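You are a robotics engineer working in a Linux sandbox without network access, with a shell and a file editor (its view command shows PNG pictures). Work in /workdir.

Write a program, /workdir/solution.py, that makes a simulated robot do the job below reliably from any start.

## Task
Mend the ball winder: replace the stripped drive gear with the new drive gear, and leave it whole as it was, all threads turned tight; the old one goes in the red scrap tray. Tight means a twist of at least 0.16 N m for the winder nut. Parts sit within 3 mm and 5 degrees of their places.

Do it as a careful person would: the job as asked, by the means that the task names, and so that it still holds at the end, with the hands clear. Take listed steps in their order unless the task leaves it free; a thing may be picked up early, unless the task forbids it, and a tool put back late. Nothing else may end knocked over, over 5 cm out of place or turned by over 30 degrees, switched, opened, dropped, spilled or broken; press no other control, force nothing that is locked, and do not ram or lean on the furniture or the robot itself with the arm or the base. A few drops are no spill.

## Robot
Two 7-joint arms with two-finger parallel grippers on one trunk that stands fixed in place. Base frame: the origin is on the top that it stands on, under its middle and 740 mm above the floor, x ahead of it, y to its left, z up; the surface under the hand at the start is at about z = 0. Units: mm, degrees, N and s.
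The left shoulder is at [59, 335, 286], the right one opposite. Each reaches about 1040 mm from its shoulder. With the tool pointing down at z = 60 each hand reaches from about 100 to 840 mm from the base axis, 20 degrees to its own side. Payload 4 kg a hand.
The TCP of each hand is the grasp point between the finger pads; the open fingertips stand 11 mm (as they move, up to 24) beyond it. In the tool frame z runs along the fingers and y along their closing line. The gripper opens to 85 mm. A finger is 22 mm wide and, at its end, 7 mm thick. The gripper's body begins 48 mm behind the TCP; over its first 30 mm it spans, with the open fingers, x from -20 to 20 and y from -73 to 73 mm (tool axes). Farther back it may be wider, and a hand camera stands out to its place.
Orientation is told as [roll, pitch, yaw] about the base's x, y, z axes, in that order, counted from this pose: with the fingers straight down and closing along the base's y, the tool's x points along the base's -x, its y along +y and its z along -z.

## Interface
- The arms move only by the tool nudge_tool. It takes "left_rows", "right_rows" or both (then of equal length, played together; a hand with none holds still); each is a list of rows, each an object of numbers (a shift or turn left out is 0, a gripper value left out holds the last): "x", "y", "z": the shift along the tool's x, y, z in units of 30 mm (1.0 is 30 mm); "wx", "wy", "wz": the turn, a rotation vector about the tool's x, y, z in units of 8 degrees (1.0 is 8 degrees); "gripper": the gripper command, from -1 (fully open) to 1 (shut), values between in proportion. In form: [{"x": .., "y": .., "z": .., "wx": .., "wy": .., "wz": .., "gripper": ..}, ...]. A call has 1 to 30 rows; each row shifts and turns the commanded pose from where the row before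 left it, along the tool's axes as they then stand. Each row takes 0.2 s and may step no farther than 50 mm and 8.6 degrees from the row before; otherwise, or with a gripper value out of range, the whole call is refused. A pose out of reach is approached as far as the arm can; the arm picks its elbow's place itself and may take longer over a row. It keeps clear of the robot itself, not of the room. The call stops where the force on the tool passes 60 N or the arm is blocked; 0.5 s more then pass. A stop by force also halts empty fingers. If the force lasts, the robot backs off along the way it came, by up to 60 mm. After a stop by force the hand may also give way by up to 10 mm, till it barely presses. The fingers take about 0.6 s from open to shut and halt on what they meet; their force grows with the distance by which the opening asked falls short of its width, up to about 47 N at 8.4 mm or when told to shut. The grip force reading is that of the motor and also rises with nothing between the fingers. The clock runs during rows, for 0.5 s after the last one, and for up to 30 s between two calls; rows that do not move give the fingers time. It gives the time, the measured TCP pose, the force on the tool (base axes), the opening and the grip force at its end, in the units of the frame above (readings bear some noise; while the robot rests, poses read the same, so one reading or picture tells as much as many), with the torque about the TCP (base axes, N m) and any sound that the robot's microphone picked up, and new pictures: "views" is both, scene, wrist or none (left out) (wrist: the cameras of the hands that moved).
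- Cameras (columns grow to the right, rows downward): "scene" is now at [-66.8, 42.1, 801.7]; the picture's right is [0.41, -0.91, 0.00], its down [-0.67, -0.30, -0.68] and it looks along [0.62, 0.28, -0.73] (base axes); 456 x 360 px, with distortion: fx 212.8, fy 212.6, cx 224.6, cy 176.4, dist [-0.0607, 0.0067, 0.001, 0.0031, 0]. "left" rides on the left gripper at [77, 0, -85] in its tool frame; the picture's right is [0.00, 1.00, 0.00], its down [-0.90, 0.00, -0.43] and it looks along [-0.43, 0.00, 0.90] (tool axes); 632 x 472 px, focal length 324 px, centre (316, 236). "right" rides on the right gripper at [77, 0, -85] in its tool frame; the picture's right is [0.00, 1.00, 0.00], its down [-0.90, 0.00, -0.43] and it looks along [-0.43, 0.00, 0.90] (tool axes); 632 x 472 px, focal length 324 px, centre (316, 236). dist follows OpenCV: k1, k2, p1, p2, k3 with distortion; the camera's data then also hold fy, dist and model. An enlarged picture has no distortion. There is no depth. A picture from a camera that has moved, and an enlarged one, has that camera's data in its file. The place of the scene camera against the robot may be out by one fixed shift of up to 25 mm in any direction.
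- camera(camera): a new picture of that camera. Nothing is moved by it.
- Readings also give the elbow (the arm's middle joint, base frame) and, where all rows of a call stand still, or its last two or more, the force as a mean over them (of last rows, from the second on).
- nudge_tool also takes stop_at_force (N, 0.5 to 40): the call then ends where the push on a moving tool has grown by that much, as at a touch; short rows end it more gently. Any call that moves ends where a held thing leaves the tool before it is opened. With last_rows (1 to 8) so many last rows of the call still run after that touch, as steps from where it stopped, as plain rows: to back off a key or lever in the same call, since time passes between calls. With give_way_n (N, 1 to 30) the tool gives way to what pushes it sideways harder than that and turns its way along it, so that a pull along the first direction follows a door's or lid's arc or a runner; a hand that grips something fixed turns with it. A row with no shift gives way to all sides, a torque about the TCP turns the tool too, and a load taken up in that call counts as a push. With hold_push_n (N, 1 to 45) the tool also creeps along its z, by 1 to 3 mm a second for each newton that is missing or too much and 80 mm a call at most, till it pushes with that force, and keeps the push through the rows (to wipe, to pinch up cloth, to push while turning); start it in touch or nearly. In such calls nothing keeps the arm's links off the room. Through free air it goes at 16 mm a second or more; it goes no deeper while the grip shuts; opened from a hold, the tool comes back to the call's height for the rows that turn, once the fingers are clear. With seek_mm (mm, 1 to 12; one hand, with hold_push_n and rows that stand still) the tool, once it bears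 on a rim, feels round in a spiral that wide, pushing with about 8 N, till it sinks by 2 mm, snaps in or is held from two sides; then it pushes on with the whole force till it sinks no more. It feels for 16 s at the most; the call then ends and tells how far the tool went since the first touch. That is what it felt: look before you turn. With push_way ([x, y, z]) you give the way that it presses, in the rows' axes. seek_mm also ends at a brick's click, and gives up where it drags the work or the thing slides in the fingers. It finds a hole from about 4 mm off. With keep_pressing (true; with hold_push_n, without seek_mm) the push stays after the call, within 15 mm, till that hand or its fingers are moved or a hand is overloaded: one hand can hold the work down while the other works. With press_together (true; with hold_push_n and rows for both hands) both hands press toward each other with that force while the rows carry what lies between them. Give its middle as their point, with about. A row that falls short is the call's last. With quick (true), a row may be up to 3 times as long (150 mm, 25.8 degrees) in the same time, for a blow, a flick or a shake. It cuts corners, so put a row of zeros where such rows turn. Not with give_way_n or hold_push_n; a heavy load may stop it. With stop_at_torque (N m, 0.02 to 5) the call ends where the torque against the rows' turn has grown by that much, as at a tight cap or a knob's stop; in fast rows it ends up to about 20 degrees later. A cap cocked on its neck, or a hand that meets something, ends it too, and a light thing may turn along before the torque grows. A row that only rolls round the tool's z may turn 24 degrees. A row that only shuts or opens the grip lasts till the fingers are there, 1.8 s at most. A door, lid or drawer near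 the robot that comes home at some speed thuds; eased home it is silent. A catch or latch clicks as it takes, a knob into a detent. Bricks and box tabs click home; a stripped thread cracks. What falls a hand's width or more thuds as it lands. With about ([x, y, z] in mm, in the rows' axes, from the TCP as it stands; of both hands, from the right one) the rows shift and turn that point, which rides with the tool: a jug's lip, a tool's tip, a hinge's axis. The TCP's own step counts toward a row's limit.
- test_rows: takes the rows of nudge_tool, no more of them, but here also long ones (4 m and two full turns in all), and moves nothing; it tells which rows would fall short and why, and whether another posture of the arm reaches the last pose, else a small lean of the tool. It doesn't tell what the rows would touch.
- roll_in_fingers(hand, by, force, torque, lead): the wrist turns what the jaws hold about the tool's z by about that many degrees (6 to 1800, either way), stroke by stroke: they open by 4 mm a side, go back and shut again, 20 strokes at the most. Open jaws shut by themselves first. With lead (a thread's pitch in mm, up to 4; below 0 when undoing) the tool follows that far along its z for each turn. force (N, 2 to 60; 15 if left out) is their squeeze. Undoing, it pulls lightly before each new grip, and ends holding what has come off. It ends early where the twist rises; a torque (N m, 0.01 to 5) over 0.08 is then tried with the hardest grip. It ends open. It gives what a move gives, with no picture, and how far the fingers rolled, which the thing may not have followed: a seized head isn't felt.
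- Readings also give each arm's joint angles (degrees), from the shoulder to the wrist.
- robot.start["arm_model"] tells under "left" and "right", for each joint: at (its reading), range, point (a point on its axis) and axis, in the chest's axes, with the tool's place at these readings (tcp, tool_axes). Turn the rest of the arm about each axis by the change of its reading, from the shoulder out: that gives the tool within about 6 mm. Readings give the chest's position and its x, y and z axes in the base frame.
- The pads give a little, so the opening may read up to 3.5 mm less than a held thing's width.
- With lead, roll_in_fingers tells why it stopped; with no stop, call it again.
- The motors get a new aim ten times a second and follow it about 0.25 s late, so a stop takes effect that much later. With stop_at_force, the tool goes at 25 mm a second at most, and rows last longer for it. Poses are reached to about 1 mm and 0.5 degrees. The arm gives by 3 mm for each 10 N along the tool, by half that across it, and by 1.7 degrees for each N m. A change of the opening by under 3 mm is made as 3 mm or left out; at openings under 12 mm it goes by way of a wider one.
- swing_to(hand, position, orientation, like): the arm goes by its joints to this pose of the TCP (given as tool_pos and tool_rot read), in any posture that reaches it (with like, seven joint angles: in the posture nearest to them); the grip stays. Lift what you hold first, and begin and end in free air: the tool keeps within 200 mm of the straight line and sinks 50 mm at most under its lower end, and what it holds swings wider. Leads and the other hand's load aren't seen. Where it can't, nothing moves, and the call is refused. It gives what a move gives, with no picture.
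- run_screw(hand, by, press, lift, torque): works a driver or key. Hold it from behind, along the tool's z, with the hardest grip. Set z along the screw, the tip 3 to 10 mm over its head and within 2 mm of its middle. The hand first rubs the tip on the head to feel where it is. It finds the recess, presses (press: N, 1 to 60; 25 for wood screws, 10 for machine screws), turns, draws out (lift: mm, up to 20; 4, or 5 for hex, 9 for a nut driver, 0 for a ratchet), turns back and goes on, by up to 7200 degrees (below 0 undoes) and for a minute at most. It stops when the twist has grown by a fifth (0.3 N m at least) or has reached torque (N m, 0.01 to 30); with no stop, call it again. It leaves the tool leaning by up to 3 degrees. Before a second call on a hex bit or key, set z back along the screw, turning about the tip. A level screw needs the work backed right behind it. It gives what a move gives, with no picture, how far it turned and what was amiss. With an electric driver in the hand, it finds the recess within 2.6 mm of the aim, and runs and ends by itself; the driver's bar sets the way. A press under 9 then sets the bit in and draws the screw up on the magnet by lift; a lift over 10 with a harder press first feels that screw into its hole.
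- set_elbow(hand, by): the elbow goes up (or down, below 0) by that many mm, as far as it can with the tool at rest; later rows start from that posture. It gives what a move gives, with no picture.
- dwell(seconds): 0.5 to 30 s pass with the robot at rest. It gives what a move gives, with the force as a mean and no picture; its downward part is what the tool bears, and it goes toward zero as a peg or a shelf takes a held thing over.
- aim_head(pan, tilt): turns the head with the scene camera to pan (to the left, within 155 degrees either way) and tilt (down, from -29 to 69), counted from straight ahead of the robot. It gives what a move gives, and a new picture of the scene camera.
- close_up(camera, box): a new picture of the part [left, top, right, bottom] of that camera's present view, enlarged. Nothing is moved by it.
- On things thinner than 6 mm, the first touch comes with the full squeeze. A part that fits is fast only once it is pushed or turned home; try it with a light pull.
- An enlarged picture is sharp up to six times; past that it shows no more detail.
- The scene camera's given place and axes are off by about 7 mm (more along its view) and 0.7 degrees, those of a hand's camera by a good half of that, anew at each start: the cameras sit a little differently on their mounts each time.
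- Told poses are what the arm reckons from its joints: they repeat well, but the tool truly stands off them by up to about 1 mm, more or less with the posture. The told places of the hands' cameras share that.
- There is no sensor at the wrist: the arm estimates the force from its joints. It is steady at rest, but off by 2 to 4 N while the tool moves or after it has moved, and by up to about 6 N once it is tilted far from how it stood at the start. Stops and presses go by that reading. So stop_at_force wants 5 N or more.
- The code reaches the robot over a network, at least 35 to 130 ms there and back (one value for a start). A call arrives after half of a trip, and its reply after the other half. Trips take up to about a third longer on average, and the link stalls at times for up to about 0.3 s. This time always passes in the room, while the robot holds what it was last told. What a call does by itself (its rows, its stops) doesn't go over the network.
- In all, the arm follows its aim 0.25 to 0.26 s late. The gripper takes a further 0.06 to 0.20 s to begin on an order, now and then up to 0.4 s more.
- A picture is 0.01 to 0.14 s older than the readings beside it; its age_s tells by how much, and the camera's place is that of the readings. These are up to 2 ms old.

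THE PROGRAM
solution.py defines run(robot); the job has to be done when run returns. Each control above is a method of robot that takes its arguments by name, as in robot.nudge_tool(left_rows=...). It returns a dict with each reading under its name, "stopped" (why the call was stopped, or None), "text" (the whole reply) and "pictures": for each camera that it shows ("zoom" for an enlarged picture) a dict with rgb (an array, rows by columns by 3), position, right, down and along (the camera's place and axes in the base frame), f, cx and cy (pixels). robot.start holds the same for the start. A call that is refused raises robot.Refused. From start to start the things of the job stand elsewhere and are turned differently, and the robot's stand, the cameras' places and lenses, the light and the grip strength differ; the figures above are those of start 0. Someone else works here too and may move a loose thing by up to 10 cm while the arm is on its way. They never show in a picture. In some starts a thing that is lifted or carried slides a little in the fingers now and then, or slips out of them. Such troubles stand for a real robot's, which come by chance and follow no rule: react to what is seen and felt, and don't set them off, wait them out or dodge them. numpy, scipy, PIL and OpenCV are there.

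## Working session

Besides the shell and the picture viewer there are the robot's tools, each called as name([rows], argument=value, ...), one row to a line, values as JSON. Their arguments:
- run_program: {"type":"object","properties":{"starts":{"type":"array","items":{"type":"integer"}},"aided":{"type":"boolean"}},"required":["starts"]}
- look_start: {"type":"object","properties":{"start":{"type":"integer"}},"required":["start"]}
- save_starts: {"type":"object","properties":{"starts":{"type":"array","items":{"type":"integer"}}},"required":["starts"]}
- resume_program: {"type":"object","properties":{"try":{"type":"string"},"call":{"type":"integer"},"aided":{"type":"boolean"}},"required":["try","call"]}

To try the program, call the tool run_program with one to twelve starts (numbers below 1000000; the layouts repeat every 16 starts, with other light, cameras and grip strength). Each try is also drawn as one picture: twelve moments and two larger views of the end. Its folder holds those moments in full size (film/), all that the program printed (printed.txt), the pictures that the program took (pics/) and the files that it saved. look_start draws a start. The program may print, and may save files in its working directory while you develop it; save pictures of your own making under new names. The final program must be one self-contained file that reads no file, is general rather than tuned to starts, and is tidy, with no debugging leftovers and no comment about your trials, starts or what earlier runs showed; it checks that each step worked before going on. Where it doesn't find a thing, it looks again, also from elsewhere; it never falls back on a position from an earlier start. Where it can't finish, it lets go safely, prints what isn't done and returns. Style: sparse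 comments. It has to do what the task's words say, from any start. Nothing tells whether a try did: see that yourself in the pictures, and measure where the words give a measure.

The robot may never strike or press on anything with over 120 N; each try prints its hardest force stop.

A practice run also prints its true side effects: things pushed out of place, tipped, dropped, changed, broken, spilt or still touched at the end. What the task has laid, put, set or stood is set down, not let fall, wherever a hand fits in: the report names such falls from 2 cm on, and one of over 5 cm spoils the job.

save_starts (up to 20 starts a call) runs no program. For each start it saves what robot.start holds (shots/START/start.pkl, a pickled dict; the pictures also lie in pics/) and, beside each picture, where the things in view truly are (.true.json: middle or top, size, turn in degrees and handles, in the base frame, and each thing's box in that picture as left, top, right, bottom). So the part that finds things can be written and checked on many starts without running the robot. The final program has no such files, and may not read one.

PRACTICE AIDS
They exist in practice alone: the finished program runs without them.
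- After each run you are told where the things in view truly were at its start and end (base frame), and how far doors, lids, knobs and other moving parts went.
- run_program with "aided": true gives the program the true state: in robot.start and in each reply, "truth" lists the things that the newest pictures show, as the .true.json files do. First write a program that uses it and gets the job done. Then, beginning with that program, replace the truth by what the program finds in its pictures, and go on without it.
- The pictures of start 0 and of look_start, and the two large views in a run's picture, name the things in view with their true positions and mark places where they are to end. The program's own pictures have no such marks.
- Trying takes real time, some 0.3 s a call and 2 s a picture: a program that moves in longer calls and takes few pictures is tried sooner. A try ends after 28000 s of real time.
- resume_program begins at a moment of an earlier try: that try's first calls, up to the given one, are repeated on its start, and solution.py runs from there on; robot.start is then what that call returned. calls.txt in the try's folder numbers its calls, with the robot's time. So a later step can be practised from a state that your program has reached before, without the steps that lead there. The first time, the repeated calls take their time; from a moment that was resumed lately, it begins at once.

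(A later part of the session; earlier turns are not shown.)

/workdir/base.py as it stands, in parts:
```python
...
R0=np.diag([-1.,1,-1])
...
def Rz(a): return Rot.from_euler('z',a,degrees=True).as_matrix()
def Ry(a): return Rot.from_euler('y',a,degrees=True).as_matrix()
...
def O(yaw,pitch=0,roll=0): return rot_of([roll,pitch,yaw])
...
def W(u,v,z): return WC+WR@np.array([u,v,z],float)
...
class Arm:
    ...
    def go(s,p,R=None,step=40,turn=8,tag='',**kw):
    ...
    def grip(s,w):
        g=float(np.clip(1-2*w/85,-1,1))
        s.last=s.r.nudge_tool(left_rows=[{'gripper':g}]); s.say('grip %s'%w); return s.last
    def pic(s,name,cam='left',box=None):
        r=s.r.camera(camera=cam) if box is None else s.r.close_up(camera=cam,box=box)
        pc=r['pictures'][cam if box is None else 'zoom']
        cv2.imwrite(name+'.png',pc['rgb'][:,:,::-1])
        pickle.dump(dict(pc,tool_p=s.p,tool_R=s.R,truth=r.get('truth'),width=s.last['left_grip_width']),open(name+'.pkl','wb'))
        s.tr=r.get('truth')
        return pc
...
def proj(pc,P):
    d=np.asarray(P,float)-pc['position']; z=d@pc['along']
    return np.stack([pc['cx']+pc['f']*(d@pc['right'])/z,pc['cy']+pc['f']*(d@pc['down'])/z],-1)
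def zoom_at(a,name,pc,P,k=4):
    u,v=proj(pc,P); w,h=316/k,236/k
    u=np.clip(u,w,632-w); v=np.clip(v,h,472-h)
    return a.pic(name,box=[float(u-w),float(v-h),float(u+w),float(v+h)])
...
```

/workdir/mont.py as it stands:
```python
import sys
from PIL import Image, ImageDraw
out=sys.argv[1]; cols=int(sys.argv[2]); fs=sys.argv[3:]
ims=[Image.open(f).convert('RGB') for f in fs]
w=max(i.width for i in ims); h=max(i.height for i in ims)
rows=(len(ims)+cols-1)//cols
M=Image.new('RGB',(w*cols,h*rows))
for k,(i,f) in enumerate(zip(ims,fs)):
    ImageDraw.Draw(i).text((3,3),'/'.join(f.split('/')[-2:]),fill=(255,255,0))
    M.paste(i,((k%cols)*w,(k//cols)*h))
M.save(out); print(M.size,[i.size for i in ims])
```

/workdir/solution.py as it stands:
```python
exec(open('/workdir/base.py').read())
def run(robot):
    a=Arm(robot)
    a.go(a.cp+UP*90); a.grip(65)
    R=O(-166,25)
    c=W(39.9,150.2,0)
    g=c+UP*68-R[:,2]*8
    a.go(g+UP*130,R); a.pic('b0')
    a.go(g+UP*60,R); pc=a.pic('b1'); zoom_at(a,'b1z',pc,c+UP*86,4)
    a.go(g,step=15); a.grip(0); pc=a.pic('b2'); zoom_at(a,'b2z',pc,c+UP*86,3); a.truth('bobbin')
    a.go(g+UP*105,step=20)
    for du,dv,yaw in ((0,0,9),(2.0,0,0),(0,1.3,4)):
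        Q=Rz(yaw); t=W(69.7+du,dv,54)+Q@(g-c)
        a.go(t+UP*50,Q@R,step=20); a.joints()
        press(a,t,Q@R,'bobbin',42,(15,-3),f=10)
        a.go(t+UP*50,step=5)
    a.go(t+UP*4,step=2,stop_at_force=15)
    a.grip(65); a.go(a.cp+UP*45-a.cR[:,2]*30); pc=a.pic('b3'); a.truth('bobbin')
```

View /tmp/m.png

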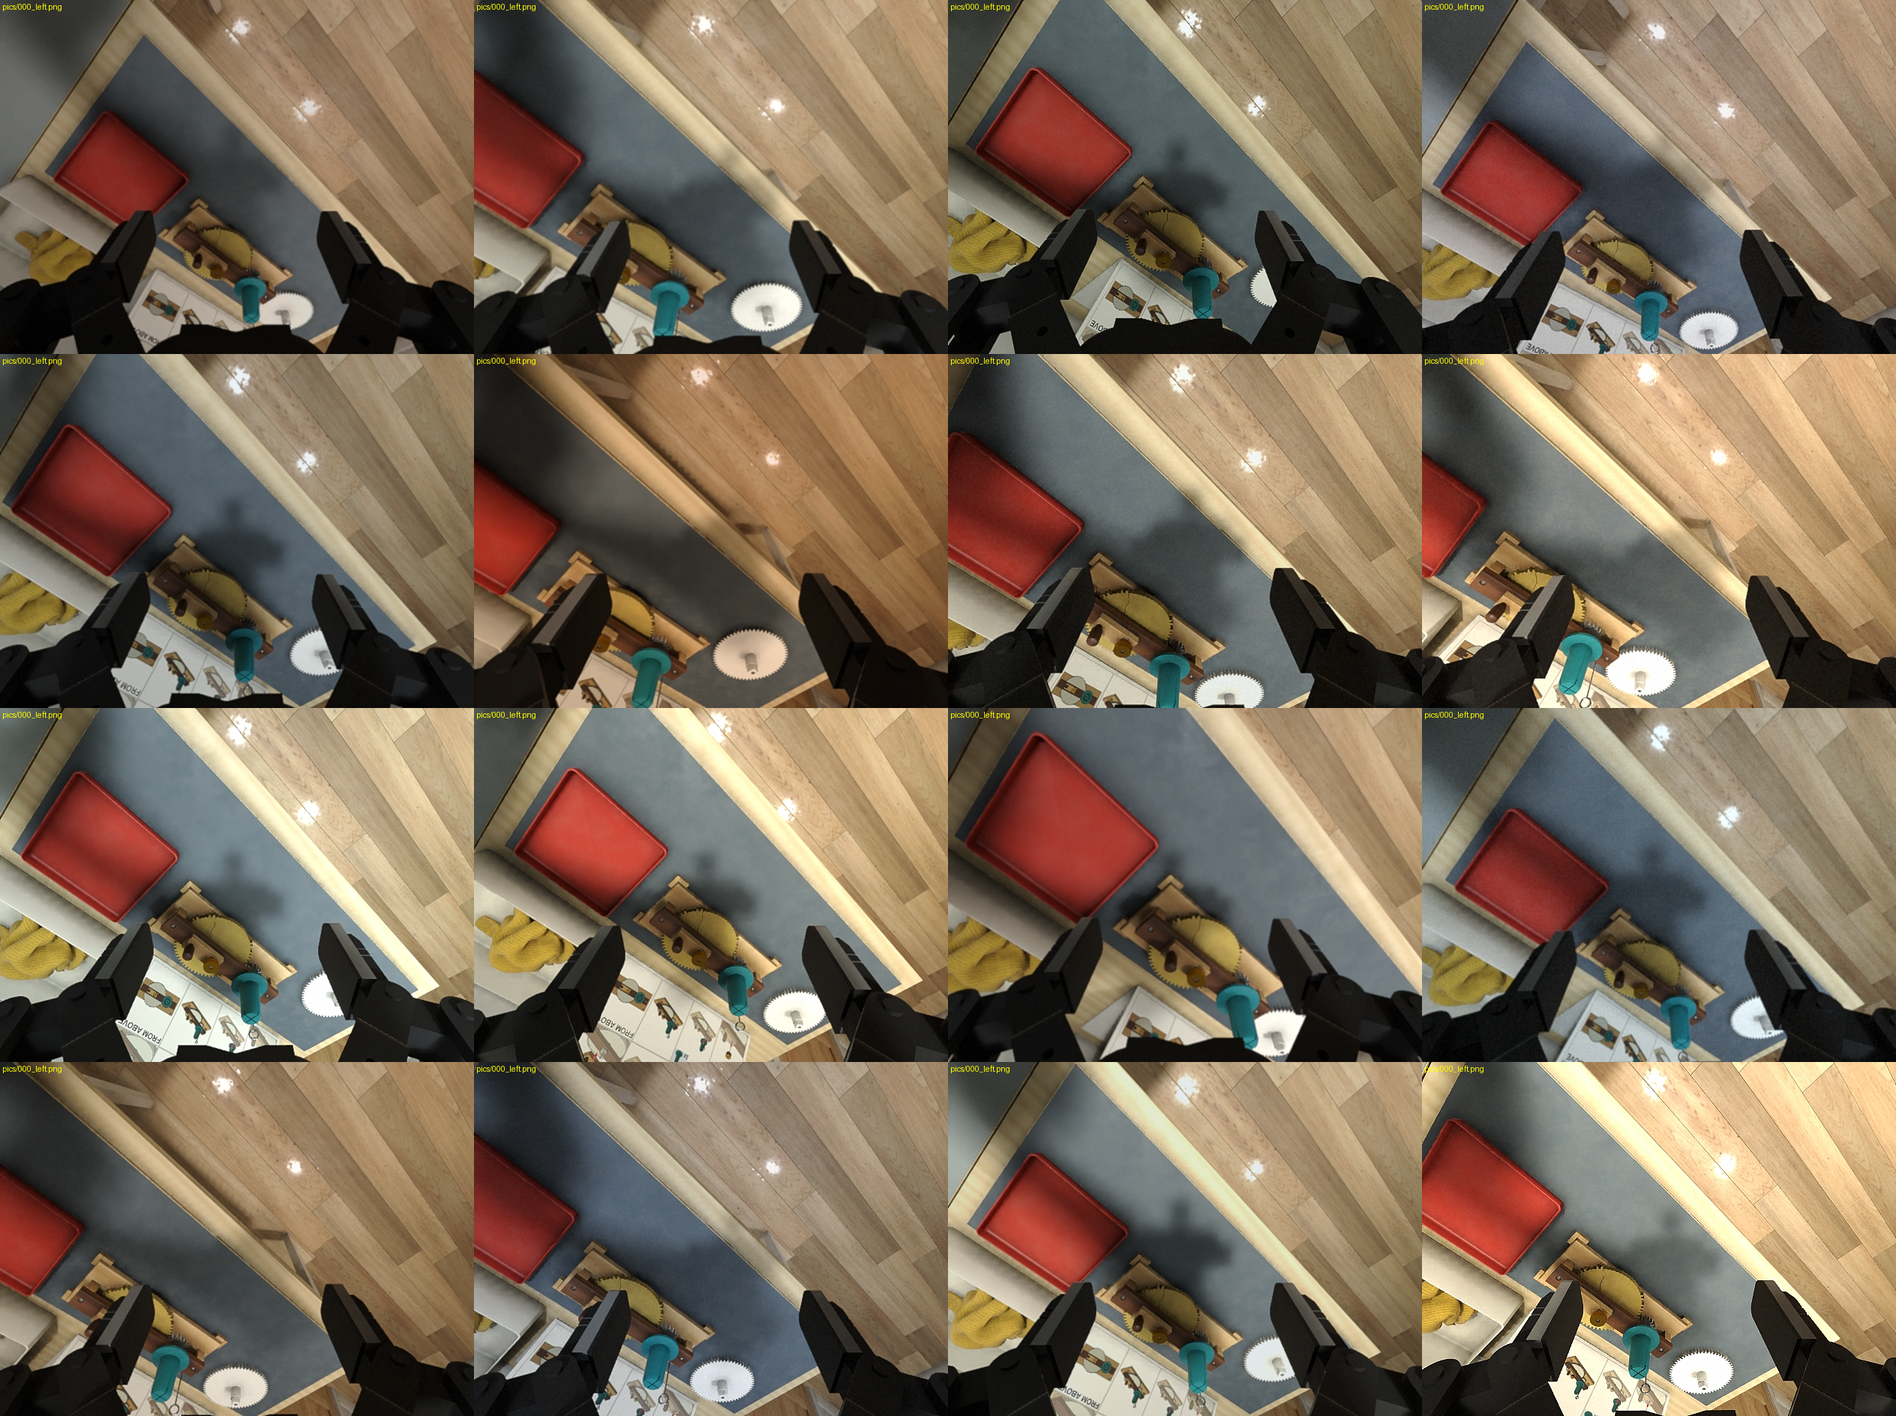

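```bash
mkdir -p /workdir/src; cd /workdir; cat > src/a_geo.py <<'EOF'
"""Replace the ball winder's drive gear with the left arm, guided by its hand camera."""
import cv2
import numpy as np
from scipy import ndimage
from scipy.optimize import least_squares
from scipy.spatial import ConvexHull
from scipy.spatial.transform import Rotation

UP = np.array([0.0, 0.0, 1.0])
TOOL_DOWN = np.diag([-1.0, 1.0, -1.0])


# ---------------------------------------------------------------- poses

def unit(v):
    return v / np.maximum(np.linalg.norm(v, axis=-1, keepdims=True), 1e-9)


def wrap(angle, period=360.0):
    return (angle + period / 2) % period - period / 2


def pose(at=(0, 0, 0), rot=np.eye(3)):
    T = np.eye(4)
    T[:3, :3], T[:3, 3] = rot, at
    return T


def turned(rotvec):
    return Rotation.from_rotvec(rotvec, degrees=True).as_matrix()


def turn_of(rot):
    return Rotation.from_matrix(rot).as_rotvec(degrees=True)


def upright(at, yaw=0.0):
    return pose(at, turned(UP * yaw))


def heading(v):
    return np.degrees(np.arctan2(v[1], v[0]))


def yaw_of(T):
    return heading(T[:3, 0])


def tilt_of(T):
    return np.degrees(np.arccos(np.clip(T[2, 2], -1, 1)))


def inv(T):
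    return pose(-T[:3, :3].T @ T[:3, 3], T[:3, :3].T)


def carry(T, points):
    return np.asarray(points, float) @ T[:3, :3].T + T[:3, 3]


def shifted(T, by):
    return pose(T[:3, 3] + by, T[:3, :3])


def twist(x):
    return pose(x[:3], turned(x[3:]))


def twist_of(T):
    return np.r_[T[:3, 3], turn_of(T[:3, :3])]


# ---------------------------------------------------------------- shapes

def circle(radius, sides=48):
    a = np.arange(sides) * 2 * np.pi / sides
    return radius * np.c_[np.cos(a), np.sin(a)]


def rectangle(length, width):
    return np.array([[1, -1], [1, 1], [-1, 1], [-1, -1]]) * [length / 2, width / 2]


def toothed(count, root, tip, root_width, tip_width, phase=0.0):
    tooth = np.array([[root, -root_width / 2], [tip, -tip_width / 2], [tip, tip_width / 2], [root, root_width / 2]])
    return np.concatenate([tooth @ turned(UP * (k + phase) * 360 / count)[:2, :2].T for k in range(count)])


def hull_planes(points, count=18):
    planes = np.unique(ConvexHull(points).equations.round(4), axis=0)
    return planes[np.arange(count) % len(planes)]


class Shape:
    """Sampled edges to match in pictures, convex solids that hide them, and coloured surface points."""

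    def __init__(self):
        self.edges = np.zeros((0, 14))
        self.solids = np.zeros((0, 18, 4))
        self.skin = np.zeros((0, 6))
        self.paint = np.zeros(0, int)

    def edge(self, a, b, n1, n2, bevel=0.0):
        length = np.linalg.norm(b - a)
        n = int(np.ceil(length / 1.5))
        at = a + np.outer((np.arange(n) + 0.5) / n, b - a) - bevel * (n1 + n2) / (1 + n1 @ n2)
        return np.c_[at, np.tile(np.r_[(b - a) / length, n1, n2, bevel, length / n], (n, 1))]

    def loft(self, outline, layers, at=(0, 0), paint=-1, bevel=0.0, core=None, edges='all'):
        """Stack `outline` at the given (z, scale) layers; edges is 'all', 'top', 'hole' or 'none'."""
        rings = np.array([np.c_[outline * s + at, np.full(len(outline), z)] for z, s in layers])
        ahead = np.roll(rings, -1, axis=1)
        faces = unit(np.cross((ahead - rings)[:-1], rings[1:] - rings[:-1])) * (-1 if edges == 'hole' else 1)
        caps = np.broadcast_to(UP, (1,) + faces.shape[1:])
        normals = np.concatenate([-caps, faces, caps])
        found = [self.edges]
        for k in {'all': range(len(rings)), 'none': []}.get(edges, [len(rings) - 1]):
            for i in range(len(outline)):
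                found.append(self.edge(rings[k, i], ahead[k, i], normals[k, i], normals[k + 1, i], bevel))
                if k:
                    if edges == 'all':
                        sharp = bevel if len(outline) < 8 else 0.0
                        found.append(self.edge(rings[k - 1, i], rings[k, i], faces[k - 1, i - 1], faces[k - 1, i], sharp))
        self.edges = np.concatenate(found)
        if edges != 'hole':
            self.fill(outline if core is None else core, layers, at, paint)
        return self

    def fill(self, outline, layers, at, paint):
        coarse = outline[::max(1, len(outline) // 16)]
        rings = [np.c_[coarse * s + at, np.full(len(coarse), z)] for z, s in layers]
        skin = []
        for low, high in zip(rings, rings[1:]):
            self.solids = np.concatenate([self.solids, [hull_planes(np.r_[low, high])]])
            for a, b, c, d in zip(low, np.roll(low, -1, 0), high, np.roll(high, -1, 0)):
                s, t = (g.reshape(-1, 1) for g in np.meshgrid(steps(b - a), steps(c - a)))
                points = (a + s * (b - a)) * (1 - t) + (c + s * (d - c)) * t
                skin.append(np.c_[points, np.tile(unit(np.cross(b - a, c - a)), (len(points), 1))])
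        for ring, side in ((rings[0], -1), (rings[-1], 1)):
            low, span = ring.min(0), np.ptp(ring, axis=0)
            s, t = (g.ravel() for g in np.meshgrid(steps(span[0]), steps(span[1])))
            points = low + np.c_[s, t, s] * span
            inside = np.all(np.cross(np.roll(ring, -1, 0) - ring, points[:, None] - ring)[..., 2] >= 0, axis=1)
            skin.append(np.c_[points, np.tile(UP * side, (len(points), 1))][inside])
        skin = np.concatenate(skin)
        self.skin = np.r_[self.skin, skin]
        self.paint = np.r_[self.paint, np.full(len(skin), paint)]

    def block(self, size, z0, z1, **style):
        return self.loft(rectangle(*size), [(z0, 1), (z1, 1)], **style)

    def round(self, *profile, **style):
        return self.loft(circle(1.0), profile, **style)

    def hole(self, outline, z, **style):
        return self.loft(outline, [(z - 1, 1), (z, 1)], edges='hole', **style)

    def join(self, other, T):
        R = T[:3, :3]
        e = other.edges
        self.edges = np.r_[self.edges, np.c_[carry(T, e[:, :3]), (e[:, 3:12].reshape(-1, 3, 3) @ R.T).reshape(-1, 9), e[:, 12:]]]
        self.solids = np.r_[self.solids, other.solids @ inv(T)]
        self.skin = np.r_[self.skin, np.c_[carry(T, other.skin[:, :3]), other.skin[:, 3:] @ R.T]]
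        self.paint = np.r_[self.paint, other.paint]
        return self


def steps(span, pitch=4.0):
    n = max(1, int(np.ceil(np.linalg.norm(span) / pitch)))
    return (np.arange(n) + 0.5) / n

EOF
cat > src/b_parts.py <<'EOF'

MAT, TEAL, RED, YELLOW, WHITE, WOOD, BROWN, BRASS = range(8)
GEAR_X, PINION_X, POST_X = -30.0, 70.0, 122.0


def base_shape():
    s = Shape().block((290, 120), 0, 18, paint=WOOD, bevel=2.0)
    for x in (-POST_X, POST_X):
        s.block((20, 42), 18, 40, at=(x, 0), bevel=1.0)
        s.round((40, 4), (48, 4), (49, 3), at=(x, 0))
    s.round((18, 14), (20, 14), at=(GEAR_X, 0))
    s.round((20, 4), (67, 4), at=(GEAR_X, 0)).round((67, 3), (78.4, 3), (79.4, 2), at=(GEAR_X, 0))
    s.loft(toothed(20, 22, 27, 4.5, 2.5, 0.5), [(20, 1), (32, 1)], at=(PINION_X, 0), core=circle(25), edges='top')
    s.round((32, 9), (54, 9), at=(PINION_X, 0))
    s.loft(rectangle(10, 10), [(54, 1), (83, 1), (85, 0.7)], at=(PINION_X, 0))
    s.block((4, 4), 18, 100, at=(132, -45), edges='none').block((20, 20), 100, 119, at=(132, -45), edges='none')
    return s


def hub_shape(paint=-1):
    s = Shape().round((12, 12), (34, 12), paint=paint)
    return s.loft(rectangle(16, 16), [(34, 1), (44.5, 1), (46, 0.85)], paint=paint).hole(circle(4.3), 46)


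def gear_shape(paint):
    teeth = toothed(60, 70.5, 75, 4.5, 2.5)
    return hub_shape(paint).loft(teeth, [(0, 1), (12, 1)], paint=paint, core=circle(73), edges='top')


def bridge_shape():
    s = Shape().block((276, 42), 0, 12, paint=BROWN, bevel=1.0)
    for x, radius in ((-POST_X, 4.5), (GEAR_X, 12.5), (PINION_X, 10), (POST_X, 4.5)):
        s.hole(circle(radius), 12, at=(x, 0))
    return s


def crank_shape():
    s = Shape().block((76, 30), 0, 12, at=(-23, 0), paint=WOOD, bevel=1.0).hole(rectangle(17.2, 17.2), 12)
    return s.round((12, 7), (38, 9), (44, 7), (46, 4), at=(-46, 0), paint=BROWN)


def nut_shape():
    return Shape().round((0, 7), (3, 7), edges='none').round((3, 14), (15, 14), paint=BRASS).hole(circle(3), 15)


def bobbin_shape():
    return Shape().round((0, 36), (5, 36), paint=TEAL).round((5, 21), (75, 18), paint=TEAL)


def tray_shape():
    s = Shape().block((186, 186), 0, 4, paint=RED, edges='none')
    for size, at in (((190, 4), (0, 93)), ((190, 4), (0, -93)), ((4, 190), (93, 0)), ((4, 190), (-93, 0))):
        s.block(size, 0, 22, at=at, paint=RED, bevel=1.5)
    return s


def fingertip(width):
    return np.sqrt(57.5 ** 2 - (width / 2 - 5.7) ** 2) - 33


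def pad_shape(width):
    s, tip = Shape(), fingertip(width)
    for side in (-1, 1):
        s.block((22, 7), tip - 37.5, tip, at=(0, side * (width / 2 + 3.5)))
    return s

EOF
cat > src/c_see.py <<'EOF'

# ---------------------------------------------------------------- pictures

class View:
    """A picture with its camera pose (x right, y down, z along)."""

    def __init__(self, picture, camera):
        self.rgb = picture['rgb'].astype(np.float32)
        self.f, self.centre = picture['f'], np.array([picture['cx'], picture['cy']]) - 0.5
        self.camera = camera
        self.size = np.array(self.rgb.shape[1::-1])

    def project(self, points):
        local = carry(inv(self.camera), points)
        depth = np.maximum(local[..., 2], 1.0)
        return self.centre + self.f * local[..., :2] / depth[..., None], depth

    def holds(self, pixels, border=3):
        return np.all((pixels > border) & (pixels < self.size - 1 - border), axis=-1)

    def sample(self, image, pixels):
        at = pixels.astype(np.float32).reshape(len(pixels), -1, 2)
        return cv2.remap(image, at, None, cv2.INTER_LINEAR, borderMode=cv2.BORDER_REPLICATE).reshape(pixels.shape[:-1] + image.shape[2:])


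def hidden(points, eye, solids, slack=0.7):
    """Whether a solid lies between each point and the eye."""
    out = np.zeros(len(points), bool)
    for planes in solids:
        near = points @ planes[:, :3].T + planes[:, 3] + slack
        far = planes[:, :3] @ eye + planes[:, 3] + slack
        rows = np.flatnonzero(~np.any((near > 0) & (far > 0), axis=1))
        near = near[rows]
        cut = near / np.where(np.abs(near - far) < 1e-9, 1e-9, near - far)
        out[rows] |= np.where(near > 0, cut, 0).max(1) < np.where(far > 0, cut, 1).min(1)
    return out


def outline(shape, T, view, solids, pitch=3.0):
    """The edges of a shape that show in a view: points, pixels, image normals and weights."""
    eye = carry(inv(T), view.camera[:3, 3])
    at, along, n1, n2 = (shape.edges[:, k:k + 3] for k in (0, 3, 6, 9))
    ray = unit(at - eye)
    front1, front2 = (n1 * ray).sum(1) < 0, (n2 * ray).sum(1) < 0
    rim = front1 != front2
    keep = rim | (front1 & front2 & ((n1 * n2).sum(1) < 0.85))
    edges, ray, rim, middle = shape.edges[keep], ray[keep], rim[keep], unit(n1 + n2)[keep]
    across = unit(np.cross(edges[:, 3:6], ray))
    across *= np.sign((across * middle).sum(1, keepdims=True))
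    points = carry(T, edges[:, :3] + edges[:, 12:13] * np.where(rim[:, None], across, middle))
    pixels, depth = view.project(points)
    tangent = view.project(points + 0.1 * edges[:, 3:6] @ T[:3, :3].T)[0] - pixels
    length = np.linalg.norm(tangent, axis=1) * 10 * edges[:, 13]
    stride = np.maximum(1, np.round(pitch / np.maximum(length, 0.2)))
    keep = view.holds(pixels) & (depth > 30) & (np.arange(len(points)) % stride == 0)
    keep[keep] = ~hidden(points[keep], view.camera[:3, 3], solids)
    weight = np.minimum(length * stride / pitch, 2.0) * np.where(rim, 1.0, 0.5)
    return points[keep], pixels[keep], unit(tangent[keep])[:, ::-1] * [1, -1], weight[keep]


def contrasts(view, pixels, normals, reach, count=4):
    """Offsets and strengths (0..1) of the strongest picture edges along each normal."""
    offsets = np.arange(-reach - 2, reach + 2.01, 0.5)
    line = pixels[:, None] + offsets[:, None] * normals[:, None]
    side = normals[:, None, ::-1] * [1.0, -1.0]
    left, middle, right = (view.sample(view.rgb, line + k * side) for k in (-1, 0, 1))
    profile = (left + middle + right) / 3
    slope = np.linalg.norm(ndimage.gaussian_filter1d(profile, 1.6, axis=1, order=1), axis=2) * 2
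    skew = np.linalg.norm(ndimage.gaussian_filter1d(right - left, 1.6, axis=1), axis=2) / 2
    a, b, c = slope[:, :-2], slope[:, 1:-1], slope[:, 2:]
    clear = np.maximum(b - 0.7 * skew[:, 1:-1], 0) ** 2
    level = 2.0 + 0.03 * profile.mean(2)[:, 1:-1]
    strength = np.where((b > a) & (b >= c), clear / (clear + level ** 2) * np.minimum(b / 40 + 0.5, 1), 0)
    where = offsets[1:-1] + 0.25 * (a - c) / np.minimum(a - 2 * b + c, -1e-6)
    best = np.argsort(-strength, axis=1)[:, :count]
    return np.take_along_axis(where, best, 1), np.take_along_axis(strength, best, 1)


class Fit:
    def __init__(self, T, score=0.0, seen=0.0, information=np.zeros((6, 6))):
        self.T, self.score, self.seen, self.information = T, score, seen, information


def fit(shape, T, views, others, spread, reach=4.0, frame=None, start=None):
    """Align a shape's edges with the views. `spread` is the doubt about T (mm, degrees) in `frame`."""
    frame = T if frame is None else frame
    prior = np.diag(1.0 / np.square(spread))
    now = T if start is None else start
    result = Fit(now)
    for width in (reach, max(reach / 2.5, 1.0), 0.9):
        solids = np.r_[others, shape.solids @ inv(now)]
        lever = now @ inv(T) @ frame
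        rows = []
        for view in views:
            points, pixels, normals, weight = outline(shape, now, view, solids)
            if len(points) < 5:
                continue
            local = carry(inv(view.camera), points)
            scale = view.f / local[:, 2]
            grad = np.c_[normals, -(normals * local[:, :2]).sum(1) / local[:, 2]] @ view.camera[:3, :3].T @ lever[:3, :3]
            jacobian = np.c_[grad, np.radians(np.cross(carry(inv(lever), points), grad))]
            span = np.clip(np.ceil(width * np.median(scale)), 3, 40)
            where, strength = contrasts(view, pixels, normals, span, 4 if span < 12 else 7)
            rows.append((jacobian, np.pad(where / scale[:, None], ((0, 0), (0, 7 - where.shape[1]))),
                         np.pad(strength, ((0, 0), (0, 7 - where.shape[1]))), weight, np.hypot(0.4 / scale, 0.15)))
        if not rows:
            return Fit(now)
        jacobian, where, strength, weight, noise = (np.concatenate(r) for r in zip(*rows))
        weight = weight / max(1.0, weight.sum() / 60)
        offset = twist_of(inv(frame) @ lever)
        x = np.zeros(6)
        for blur in np.geomspace(width / 2, width / 5, 6):
            sigma = np.hypot(noise, blur)
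            likely = strength * np.exp(-0.5 * ((where - (jacobian @ x)[:, None]) / sigma[:, None]) ** 2)
            share = likely / (likely.sum(1, keepdims=True) + 0.12)
            trust = weight / sigma ** 2
            information = jacobian.T @ (jacobian * (trust * share.sum(1))[:, None])
            x = np.linalg.solve(information + prior, jacobian.T @ (trust * (share * where).sum(1)) - prior @ offset)
        now = lever @ twist(x) @ inv(lever) @ now
        seen = sum(r[3].sum() for r in rows)
        result = Fit(now, float(weight @ likely.max(1) / weight.sum()), seen, information)
    return result

EOF
cat > dev.py <<'EOF'
import sys, pickle, json, glob, os, time
for f in sorted(glob.glob('/workdir/src/[a-z]_*.py')): exec(compile(open(f).read(),f,'exec'))
np.set_printoptions(precision=2,suppress=True,linewidth=200)
WT=upright((693.0,452.55,11),45)
def Wp(u,v,z,yaw=0): return WT@upright((u,v,z-11),yaw)
def inW(T):
    t=inv(WT)@T; return np.r_[t[:3,3]+[0,0,11],turn_of(t[:3,:3])]
def cam_of(pc): return pose(pc['position'],np.c_[pc['right'],pc['down'],pc['along']])
def load(f,X=np.eye(4)):
    pc=pickle.load(open('/workdir/runs/'+f.replace('/','_start0/')+'.pkl','rb'))
    v=View(pc,cam_of(pc)@X); v.tool=pose(pc['tool_p'],pc['tool_R']); v.width=pc.get('width',85.3); v.truth=pc.get('truth'); v.name=f
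    return v
def draw(view,items,solids=np.zeros((0,18,4)),k=2,box=None):
    im=view.rgb.astype(np.uint8)[:,:,::-1]
    x0,y0,x1,y1=box or (0,0,*view.size)
    im=cv2.resize(im[y0:y1,x0:x1],None,fx=k,fy=k,interpolation=cv2.INTER_CUBIC)
    allsol=np.concatenate([solids]+[s.solids@inv(T) for s,T in items])
    cols=[(0,255,0),(255,0,255),(0,255,255),(255,255,0),(0,0,255),(255,128,0),(128,255,128),(255,255,255)]
    for i,(s,T) in enumerate(items):
        if not len(s.edges): continue
        _,px,_,_=outline(s,T,view,allsol,pitch=max(1.5,5/k))
        for p in px:
            q=((p-[x0,y0]+.5)*k-.5)
            cv2.circle(im,(int(round(q[0]*8)),int(round(q[1]*8))),5,cols[i%8],-1,cv2.LINE_AA,3)
    cv2.putText(im,getattr(view,'name',''),(3,12),0,.45,(0,255,255))
    return im
def sheet(ims,cols,out='/tmp/m.png'):
    h=max(i.shape[0] for i in ims); w=max(i.shape[1] for i in ims)
    M=np.zeros((h*((len(ims)+cols-1)//cols),w*cols,3),np.uint8)
    for k,i in enumerate(ims): M[k//cols*h:k//cols*h+i.shape[0],k%cols*w:k%cols*w+i.shape[1]]=i
    cv2.imwrite(out,M)
NONE=np.zeros((0,18,4))
EOF
cat > /tmp/t1.py <<'EOF'
exec(open('/workdir/dev.py').read())
t=time.time(); B=base_shape(); print(time.time()-t,B.edges.shape,B.solids.shape,B.skin.shape)
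ims=[]
for n in ['009/e0','009/e1','009/e2','009/e3']:
    v=load(n); t=time.time()
    r=fit(B,WT,[v],NONE,[5,5,5,1,1,1],reach=8); print(n,inW(r.T),r.score,r.seen,time.time()-t)
    ims.append(draw(v,[(B,r.T),(pad_shape(v.width),v.tool)],k=1.5))
sheet(ims,2)
EOF
python3 /tmp/t1.py
```

```text
0.06916689872741699 (6276, 14) (17, 18, 4) (7398, 6)
009/e0 [-0.1   1.34  3.77 -0.03  0.48 -0.27] 0.5477355823621026 572.8535704302053 0.03190326690673828
009/e1 [-0.24  1.27  3.07  0.05 -0.18 -0.26] 0.6108971148770663 678.2484888401025 0.033942222595214844
009/e2 [-1.07 -0.75  3.69 -0.05 -0.26 -0.16] 0.35133529055416773 942.2119047405374 0.04810476303100586
009/e3 [-0.36 -4.61  6.96  0.35 -0.68  0.31] 0.27470102224873366 1016.1167044092222 0.04857444763183594
```

View /tmp/m.png

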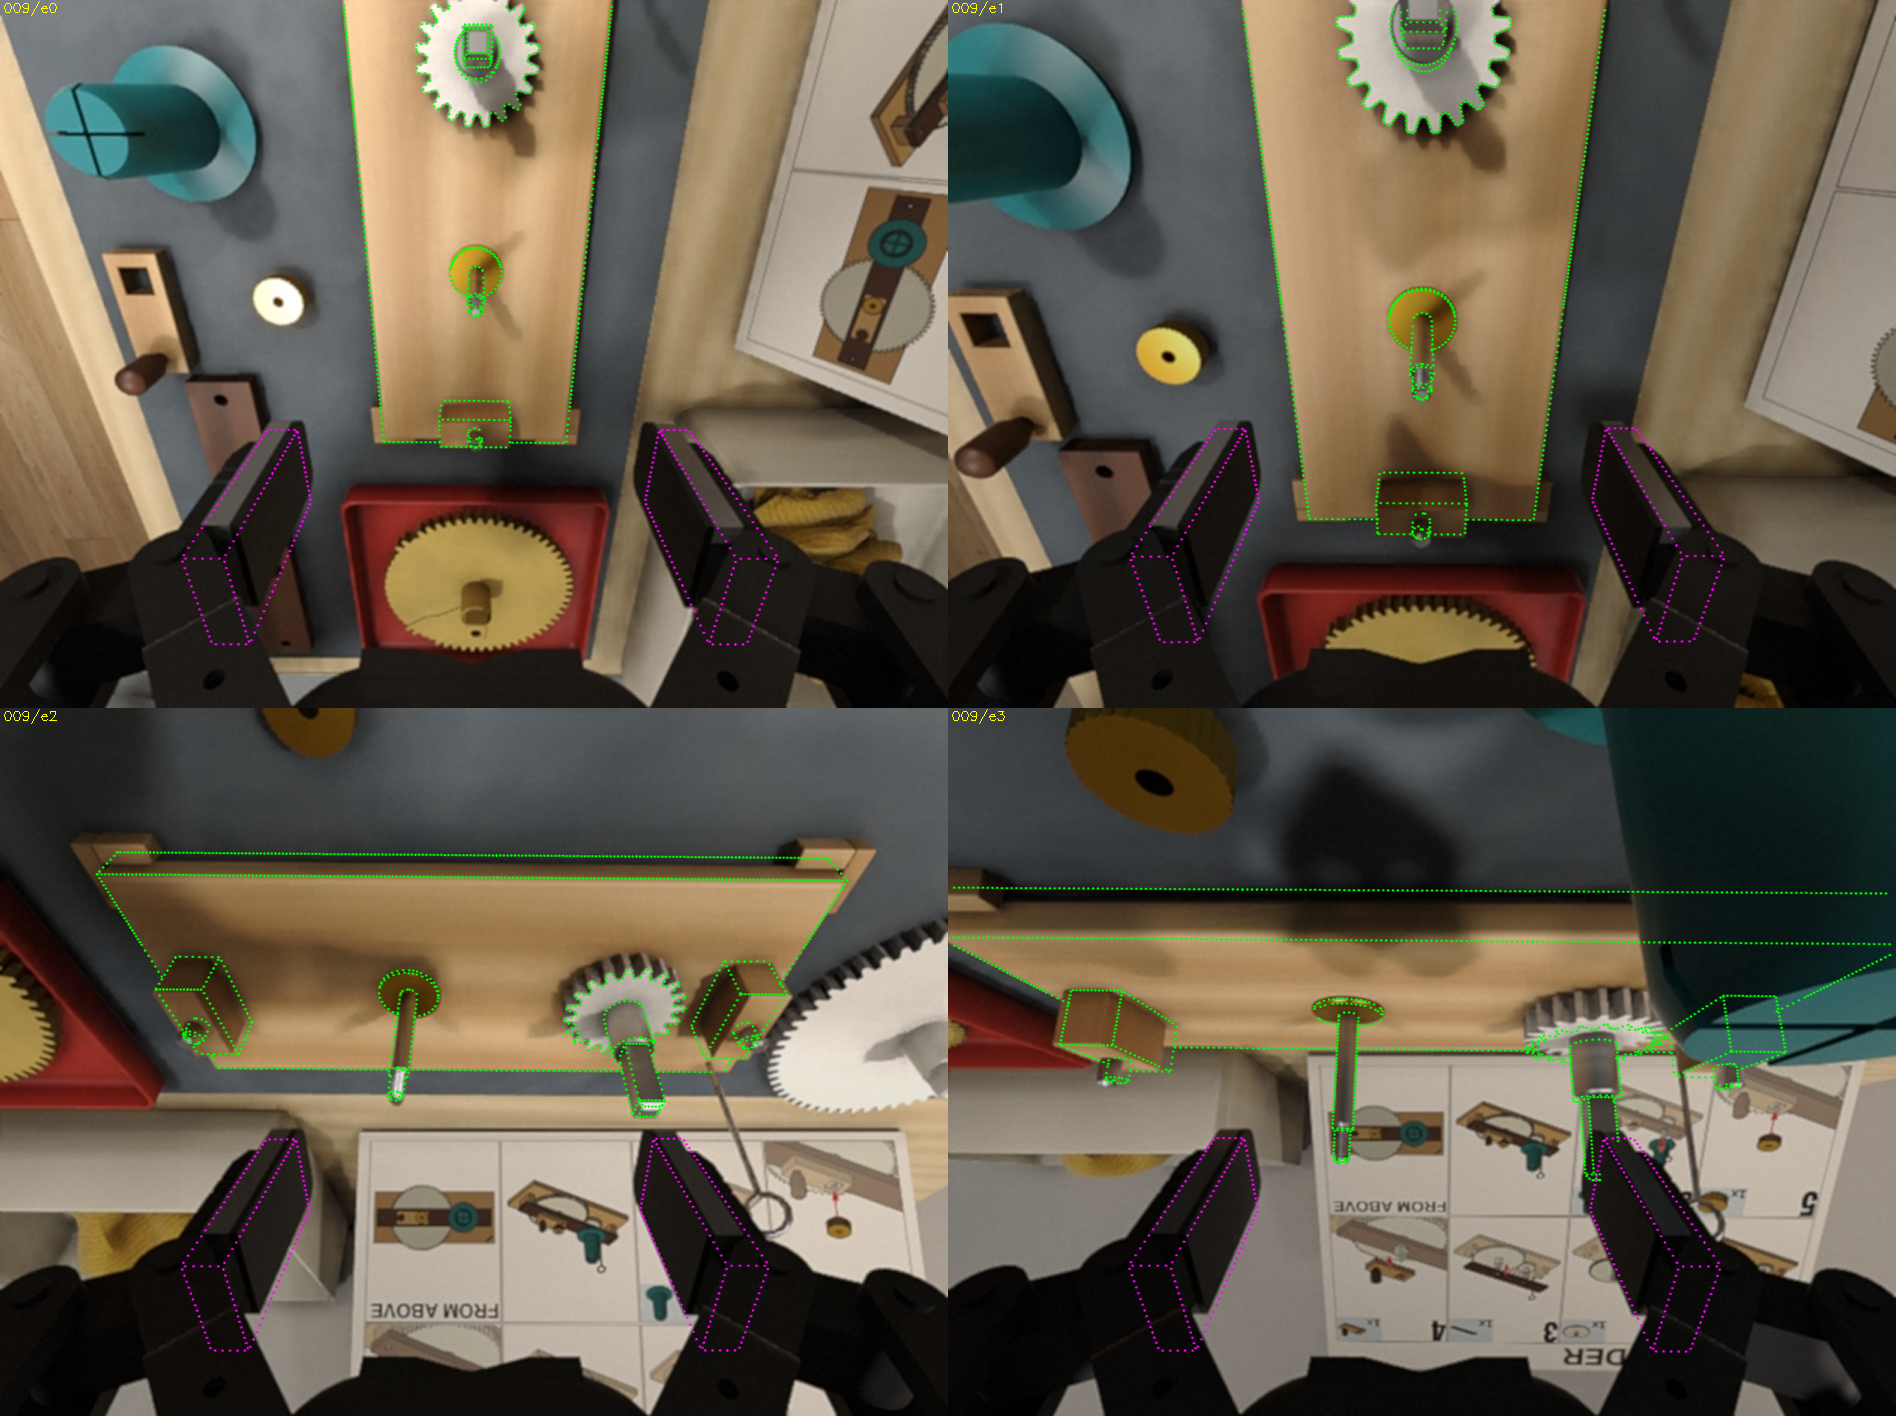

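```bash
cd /workdir; tail -5 runs/009_start0/calls.txt; cat runs/009_start0/solution.py | tail -30; tail -12 runs/009_start0/printed.txt; head -12 runs/010_start0/solution.py; grep -n "" runs/010_start0/calls.txt | sed -n '1,3p'; ls runs/009_start0/pics | tail
```

```text
131 238.0 s camera
132 238.1 s close_up
133 238.2 s close_up
134 238.3 s close_up
135 240.9 s nudge_tool
    for i in range(11):
        a.last=robot.nudge_tool(left_rows=stroke*2+[{'z':-0.55/30}]); a.cp=a.cp+UP*0.55; a.say('strokes')
        if a.last['stopped']: return
        if i%3==1: a.pic('s%d'%i); a.truth('nut','crank','base')
    R=O(-135); g=W(-30,0,108.5)
    a.go(g,R); a.grip(0); a.go(g+UP*12,step=2); a.pic('n1'); a.truth('nut','base')
    carry(a,g,W(-50,115,0),73,60,45,'nut')
    a.go(W(-30,0,150)); a.grip(60); a.pic('c0')
    g=W(-45,0,88)
    a.go(g,step=20); a.grip(0); a.pic('c1')
    a.go(g+UP*16,step=2)
    carry(a,g,W(-55,195,0),53,40,60,'crank')
    a.go(W(0,0,150)); a.grip(70); a.pic('r0')
    g=W(0,0,75.5)
    a.go(g,step=20); a.grip(0); a.pic('r1')
    a.go(g+UP*16,step=2)
    carry(a,g,W(-245,165,0),40,60,65,'bridge')
    a.go(W(-30,0,170)); a.grip(85); pc=a.pic('g0'); zoom_at(a,'g0z',pc,W(45,0,43),4)
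    a.grip(50)
    g=W(-30,0,70)
    a.go(g,step=20); a.grip(0); a.pic('g1'); a.truth('strip')
    a.go(g+UP*16,step=2); a.pic('g2'); a.truth('strip')
    a.go(g+UP*70,step=5); a.pic('g3'); a.truth('strip')
    carry(a,g,W(-290,0,0),16,80,50,'stripped')
    a.grip(85)
    a.go(W(-30,0,200)); a.pic('e0')
    a.go(W(-30,0,130)); pc=a.pic('e1'); zoom_at(a,'e1z',pc,W(-30,0,60),3); zoom_at(a,'e1y',pc,W(70,0,60),3)
    a.go(W(0,50,150),O(-45,-25)); pc=a.pic('e2')
    a.go(W(0,70,100),O(-45,-50)); pc=a.pic('e3'); zoom_at(a,'e3z',pc,W(-30,0,60),3); zoom_at(a,'e3y',pc,W(70,0,60),3); zoom_at(a,'e3x',pc,W(122,0,50),4)
    a.go(W(0,50,200),O(-90,0))
 go [-290.   -0.   61.] | t 212.7 w [-290.7   -0.   135.3] [-0.2, -0.3, -134.9] F [-1.5, -0.4, 4.3] T [0.0, -0.28, 0.09] g 0.0 37.3 stopped in row 1 (left hand): the held thing left the tool; the commanded pose is now the measured one 
 go [-290.   -0.   49.] | t 224.7 w [-291.3    0.    84.9] [-0.2, -0.3, -135.0] F [-1.3, 0.6, 3.4] T [-0.23, -0.21, 0.08] g 0.0 36.9 stopped in row 24 (left hand): the force on the tool changed by as much as was asked; the commanded pose now lies on the row's line, as far along as the tool got 
grip 50 | t 226.3 w [-291.2    0.    85.2] [-0.2, -0.3, -134.9] F [-1.0, 1.1, 2.6] T [-0.23, -0.18, 0.05] g 50.5 0.1  
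   TRUE stripped drive gear [-295.3   -1.1   38. ] yaw -137.0 tilt 0 [15.0, 61.0]
 go [-291.3    0.   144.9] | t 227.5 w [-290.8    0.2  145.4] [-0.1, -0.2, -134.9] F [-1.9, -0.1, 3.4] T [-0.02, -0.25, 0.02] g 50.8 0.0  
 go [-291.3    0.   214.9] | t 228.8 w [-291.3    0.6  215. ] [-0.1, -0.3, -134.9] F [-2.2, 0.5, 3.0] T [0.02, -0.43, 0.06] g 50.5 0.1  
grip 85 | t 229.9 w [-291.3    0.6  214.9] [-0.1, -0.3, -134.9] F [-2.2, 0.6, 3.2] T [0.01, -0.44, 0.06] g 85.3 0.0  
 go [-30.  -0. 200.] | t 231.9 w [-29.9   0.8 199.5] [-0.2, -0.5, -135.0] F [-1.1, 0.6, 0.9] T [-0.09, -0.16, 0.09] g 85.3 0.1  
 go [-30.  -0. 130.] | t 233.0 w [-29.7   0.2 129.8] [-0.2, -0.3, -134.9] F [-2.7, -0.7, 3.1] T [0.11, -0.31, 0.12] g 85.3 0.0  
 go [ -0.  50. 150.] | t 236.3 w [  0.   51.4 150.1] [-0.1, -25.0, -44.7] F [-1.2, 0.9, 1.5] T [0.21, 0.0, 0.0] g 85.3 0.1  
 go [  0.  70. 100.] | t 237.9 w [  0.6  70.6 100. ] [0.0, -49.9, -45.1] F [-1.6, -0.8, 3.7] T [0.67, 0.15, 0.19] g 85.3 0.0  
 go [ -0.  50. 200.] | t 240.9 w [  0.2  50.3 200.6] [0.0, 0.0, -89.8] F [-1.7, -1.2, 2.4] T [0.15, -0.19, -0.05] g 85.3 0.0  
exec(open('/workdir/base.py').read())
def run(robot):
    a=Arm(robot)
    a.go(W(60,50,200),O(-135))
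    c=np.array([892,602.3,0]); R=O(-174,42)
    g=c+UP*44.5+UP*7.4-R[:,2]*23
    a.go(g+UP*120-R[:,2]*60,R); a.joints(); pc=a.pic('h0'); a.truth('new')
    a.go(g+UP*30-R[:,2]*40,R); a.joints(); pc=a.pic('h1'); zoom_at(a,'h1z',pc,c+UP*45,4)
    a.grip(50)
    g=g-UP*20
    a.go(g-R[:,2]*35,R,step=10)
    a.go(g,R,step=3,stop_at_force=8); a.joints(); a.pic('h2')
1:1 2.4 s nudge_tool
2:2 3.4 s nudge_tool
3:3 4.3 s nudge_tool
156_left.json
156_left.png
159_left.json
159_left.png
160_zoom.json
160_zoom.png
161_zoom.json
161_zoom.png
162_zoom.json
162_zoom.png
```

```bash
cd /workdir; cat > solution.py <<'EOF'
exec(open('/workdir/base.py').read())
CAM=np.array([77,0,-85.]); ALONG=np.array([-.4298,0,.9029]); DOWN=np.array([-.9029,0,-.4298])
def see(a,P,yaw,pitch,dist,off=-0.2):
    R=O(yaw,0); R=Rz(yaw)@Ry(pitch)@R0
    d=ALONG+off*DOWN; d/=np.linalg.norm(d)
    a.go(P-R@(CAM+d*dist),R)
    a.last=a.r.nudge_tool(left_rows=[{},{}])
def run(robot):
    a=Arm(robot)
    k=0
    def shots(*pts):
        nonlocal k
        pc=a.pic('v%d'%k)
        for i,(P,z) in enumerate(pts): zoom_at(a,'v%d_%d'%(k,i),pc,P,z)
        k+=1
    base=[(W(-30,0,60),4),(W(75,0,60),3.5),(W(-122,0,45),4),(W(122,0,45),4)]
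    see(a,W(0,0,40),-45,-15,270); shots(*base)
    see(a,W(0,0,40),-45,25,270); shots(*base)
    see(a,W(0,0,40),-135,10,270); shots(*base)
    see(a,W(0,0,40),-225,15,270); shots(*base)
    parts=[(W(40,150,50),3),(W(-50,115,20),6),(W(-70,195,30),4)]
    see(a,W(-30,150,30),-225,-10,260); shots(*parts)
    see(a,W(-30,150,30),-135,25,250); shots(*parts)
    see(a,W(-30,150,30),-45,-25,270); shots(*parts)
    br=[(W(-123,165,23),5),(W(-175,165,23),5),(W(-275,165,23),5),(W(-367,165,23),5),(W(-290,0,40),4),(W(-290,70,30),4)]
    see(a,W(-260,100,20),-45,0,290); shots(*br)
    see(a,W(-260,100,20),-135,20,290); shots(*br)
    a.go(W(-290,0,190),O(-135,0))
    for w in (85,70,55,42,30,20):
        a.grip(w); pc=a.pic('w%d'%w); 
        a.pic('w%dz'%w,box=[158,236,474,472])
EOF
```

```text
(no output)
```

resume_program(try="009_start0", call=135, aided=true)

```text
start 0: the program ran to its end; ended at 284 s after 83 calls; force stops 0; side effects: none; picture: runs/016_start0/film.png
truly, at the start (base frame, mm): new drive gear middle [892.0, 602.0, 34.0], turned 140.0 degrees; winder bridge middle [693.0, 453.0, 57.0], turned -135.0 degrees; winder crank middle [656.0, 415.0, 88.0], turned -135.0 degrees; winder bobbin middle [742.0, 502.0, 103.0], turned -135.0 degrees; winder nut middle [672.0, 431.0, 86.0], turned -135.0 degrees; stripped drive gear middle [672.0, 431.0, 54.0], turned -135.0 degrees; red scrap tray top [488.0, 247.0, 15.0], turned 45.0 degrees; scrap tray middle [488.0, 247.0, 22.0], turned -135.0 degrees
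truly, at the end (base frame, mm): new drive gear middle [892.0, 602.0, 34.0], turned 140.0 degrees; winder bridge middle [404.0, 397.0, 17.0], turned -135.0 degrees; winder crank middle [512.0, 547.0, 34.0], turned -135.0 degrees; winder bobbin middle [615.0, 588.0, 49.0], turned -135.0 degrees; stripped drive gear middle [489.0, 249.0, 38.0], turned -135.0 degrees; red scrap tray top [488.0, 247.0, 15.0], turned 45.0 degrees; scrap tray middle [488.0, 247.0, 22.0], turned -135.0 degrees; yellow baby jumper middle [681.0, 84.0, 29.0], its own corners (two of the hem, then the upper outer ends) [[702.0, 163.0, 6.0], [649.0, -41.0, 9.0], [738.0, 69.0, 8.0], [731.0, 74.0, 5.0]], the middle of its top edge [747.0, 98.0, 19.0], 21% lying open; finishing basket middle [672.0, 71.0, 40.0], turned -135.0 degrees; ball winder base middle [693.0, 453.0, 70.0], turned -135.0 degrees; winder board middle [651.0, 495.0, 11.0], turned -135.0 degrees
 go [ -0.   35.1 213.6] | t 235.7 w [ -0.5  34.8 213.2] [-0.5, -14.9, -44.7] F [-2.4, 1.3, 1.3] T [-0.17, -0.37, 0.07] g 85.3 0.1  
 go [ -0.  -84.7 195.6] | t 239.0 w [ -0.1 -39.  202.9] [0.0, 9.5, -45.0] F [-3.3, 0.2, 2.8] T [-0.02, -0.5, 0.0] g 85.3 0.0  
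 go [-41.6   0.  212.2] | t 243.7 w [-42.3  46.8 196.2] [15.5, 9.4, -132.3] F [-1.9, 0.5, 3.2] T [0.21, -0.14, -0.02] g 85.3 0.0  
 go [  0.   56.4 207.9] | t 248.3 w [ -0.9 100.7 176.4] [0.3, 30.6, 135.4] F [-0.9, 0.9, 2.2] T [0.19, -0.02, 0.04] g 85.3 0.0  
 go [-30.  134.2 196.9] | t 251.2 w [-31.  172.8 145.5] [0.1, 5.6, 135.4] F [-1.4, -0.4, 2.3] T [0.17, -0.12, 0.1] g 85.3 0.2  
 go [-110.9  150.   165.9] | t 255.7 w [-112.4  179.2  111.7] [17.1, 23.9, -127.8] F [-1.1, 0.5, 2.8] T [-0.05, 0.13, 0.13] g 85.3 0.0  
 go [-30.  214.7 194.9] | t 260.2 w [-30.7 248.7 121.4] [-0.7, -40.6, -44.1] F [-2.5, -1.2, 2.3] T [0.52, -0.22, 0.32] g 85.3 0.1  
 go [-260.    93.9  216.2] | t 263.8 w [-260.8  138.   176.3] [-0.2, -15.4, -44.7] F [-1.8, 1.1, 1.7] T [0.04, -0.11, 0.17] g 85.3 0.0  
 go [-332.9  100.   202.3] | t 271.6 w [-333.2  138.4  161.6] [16.2, 18.9, -129.4] F [-0.8, 0.1, 2.3] T [-0.04, 0.14, -0.1] g 85.3 0.1  
 go [-290.   -0.  190.] | t 275.3 w [-291.    40.6  175.4] [15.2, -0.7, -135.1] F [-1.3, 0.5, 3.3] T [0.11, -0.04, -0.02] g 85.3 0.1  
grip 85 | t 276.1 w [-290.7   40.3  175.4] [15.3, -0.3, -135.0] F [-1.0, 0.7, 3.5] T [0.08, 0.03, 0.0] g 85.3 0.0  
grip 70 | t 278.4 w [-290.7   40.3  175.4] [15.3, -0.3, -135.0] F [-0.6, 0.6, 3.8] T [0.09, 0.09, -0.01] g 70.5 0.1  
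grip 55 | t 279.6 w [-290.9   40.4  176.3] [15.3, -0.3, -135.0] F [-2.5, -0.4, 2.7] T [0.25, -0.24, 0.03] g 55.1 0.0  
grip 42 | t 281.0 w [-290.9   40.4  176.3] [15.3, -0.3, -135.0] F [-2.5, -0.7, 2.9] T [0.3, -0.23, 0.04] g 42.3 0.0  
grip 30 | t 282.1 w [-290.9   40.4  176.3] [15.3, -0.3, -135.0] F [-2.4, -0.5, 2.6] T [0.26, -0.23, 0.03] g 30.4 0.1  
grip 20 | t 283.3 w [-290.9   40.4  176.3] [15.3, -0.3, -135.0] F [-2.5, -0.7, 2.8] T [0.3, -0.23, 0.04] g 20.3 0.1
```

```bash
cd /workdir/runs/016_start0; python3 ../../mont.py /tmp/m.png 3 v0.png v0_0.png v0_1.png v0_2.png v0_3.png v3_1.png v4_0.png v4_1.png v4_2.png;  python3 ../../mont.py /tmp/m2.png 3 v6_0.png v6_1.png v6_2.png v7_0.png v7_1.png v7_2.png v7_4.png v7_5.png w42z.png
```

```text
(1896, 1416) [(632, 472), (632, 472), (632, 472), (632, 472), (632, 472), (632, 472), (632, 472), (632, 472), (632, 472)]
(1896, 1416) [(632, 472), (632, 472), (632, 472), (632, 472), (632, 472), (632, 472), (632, 472), (632, 472), (632, 472)]
```

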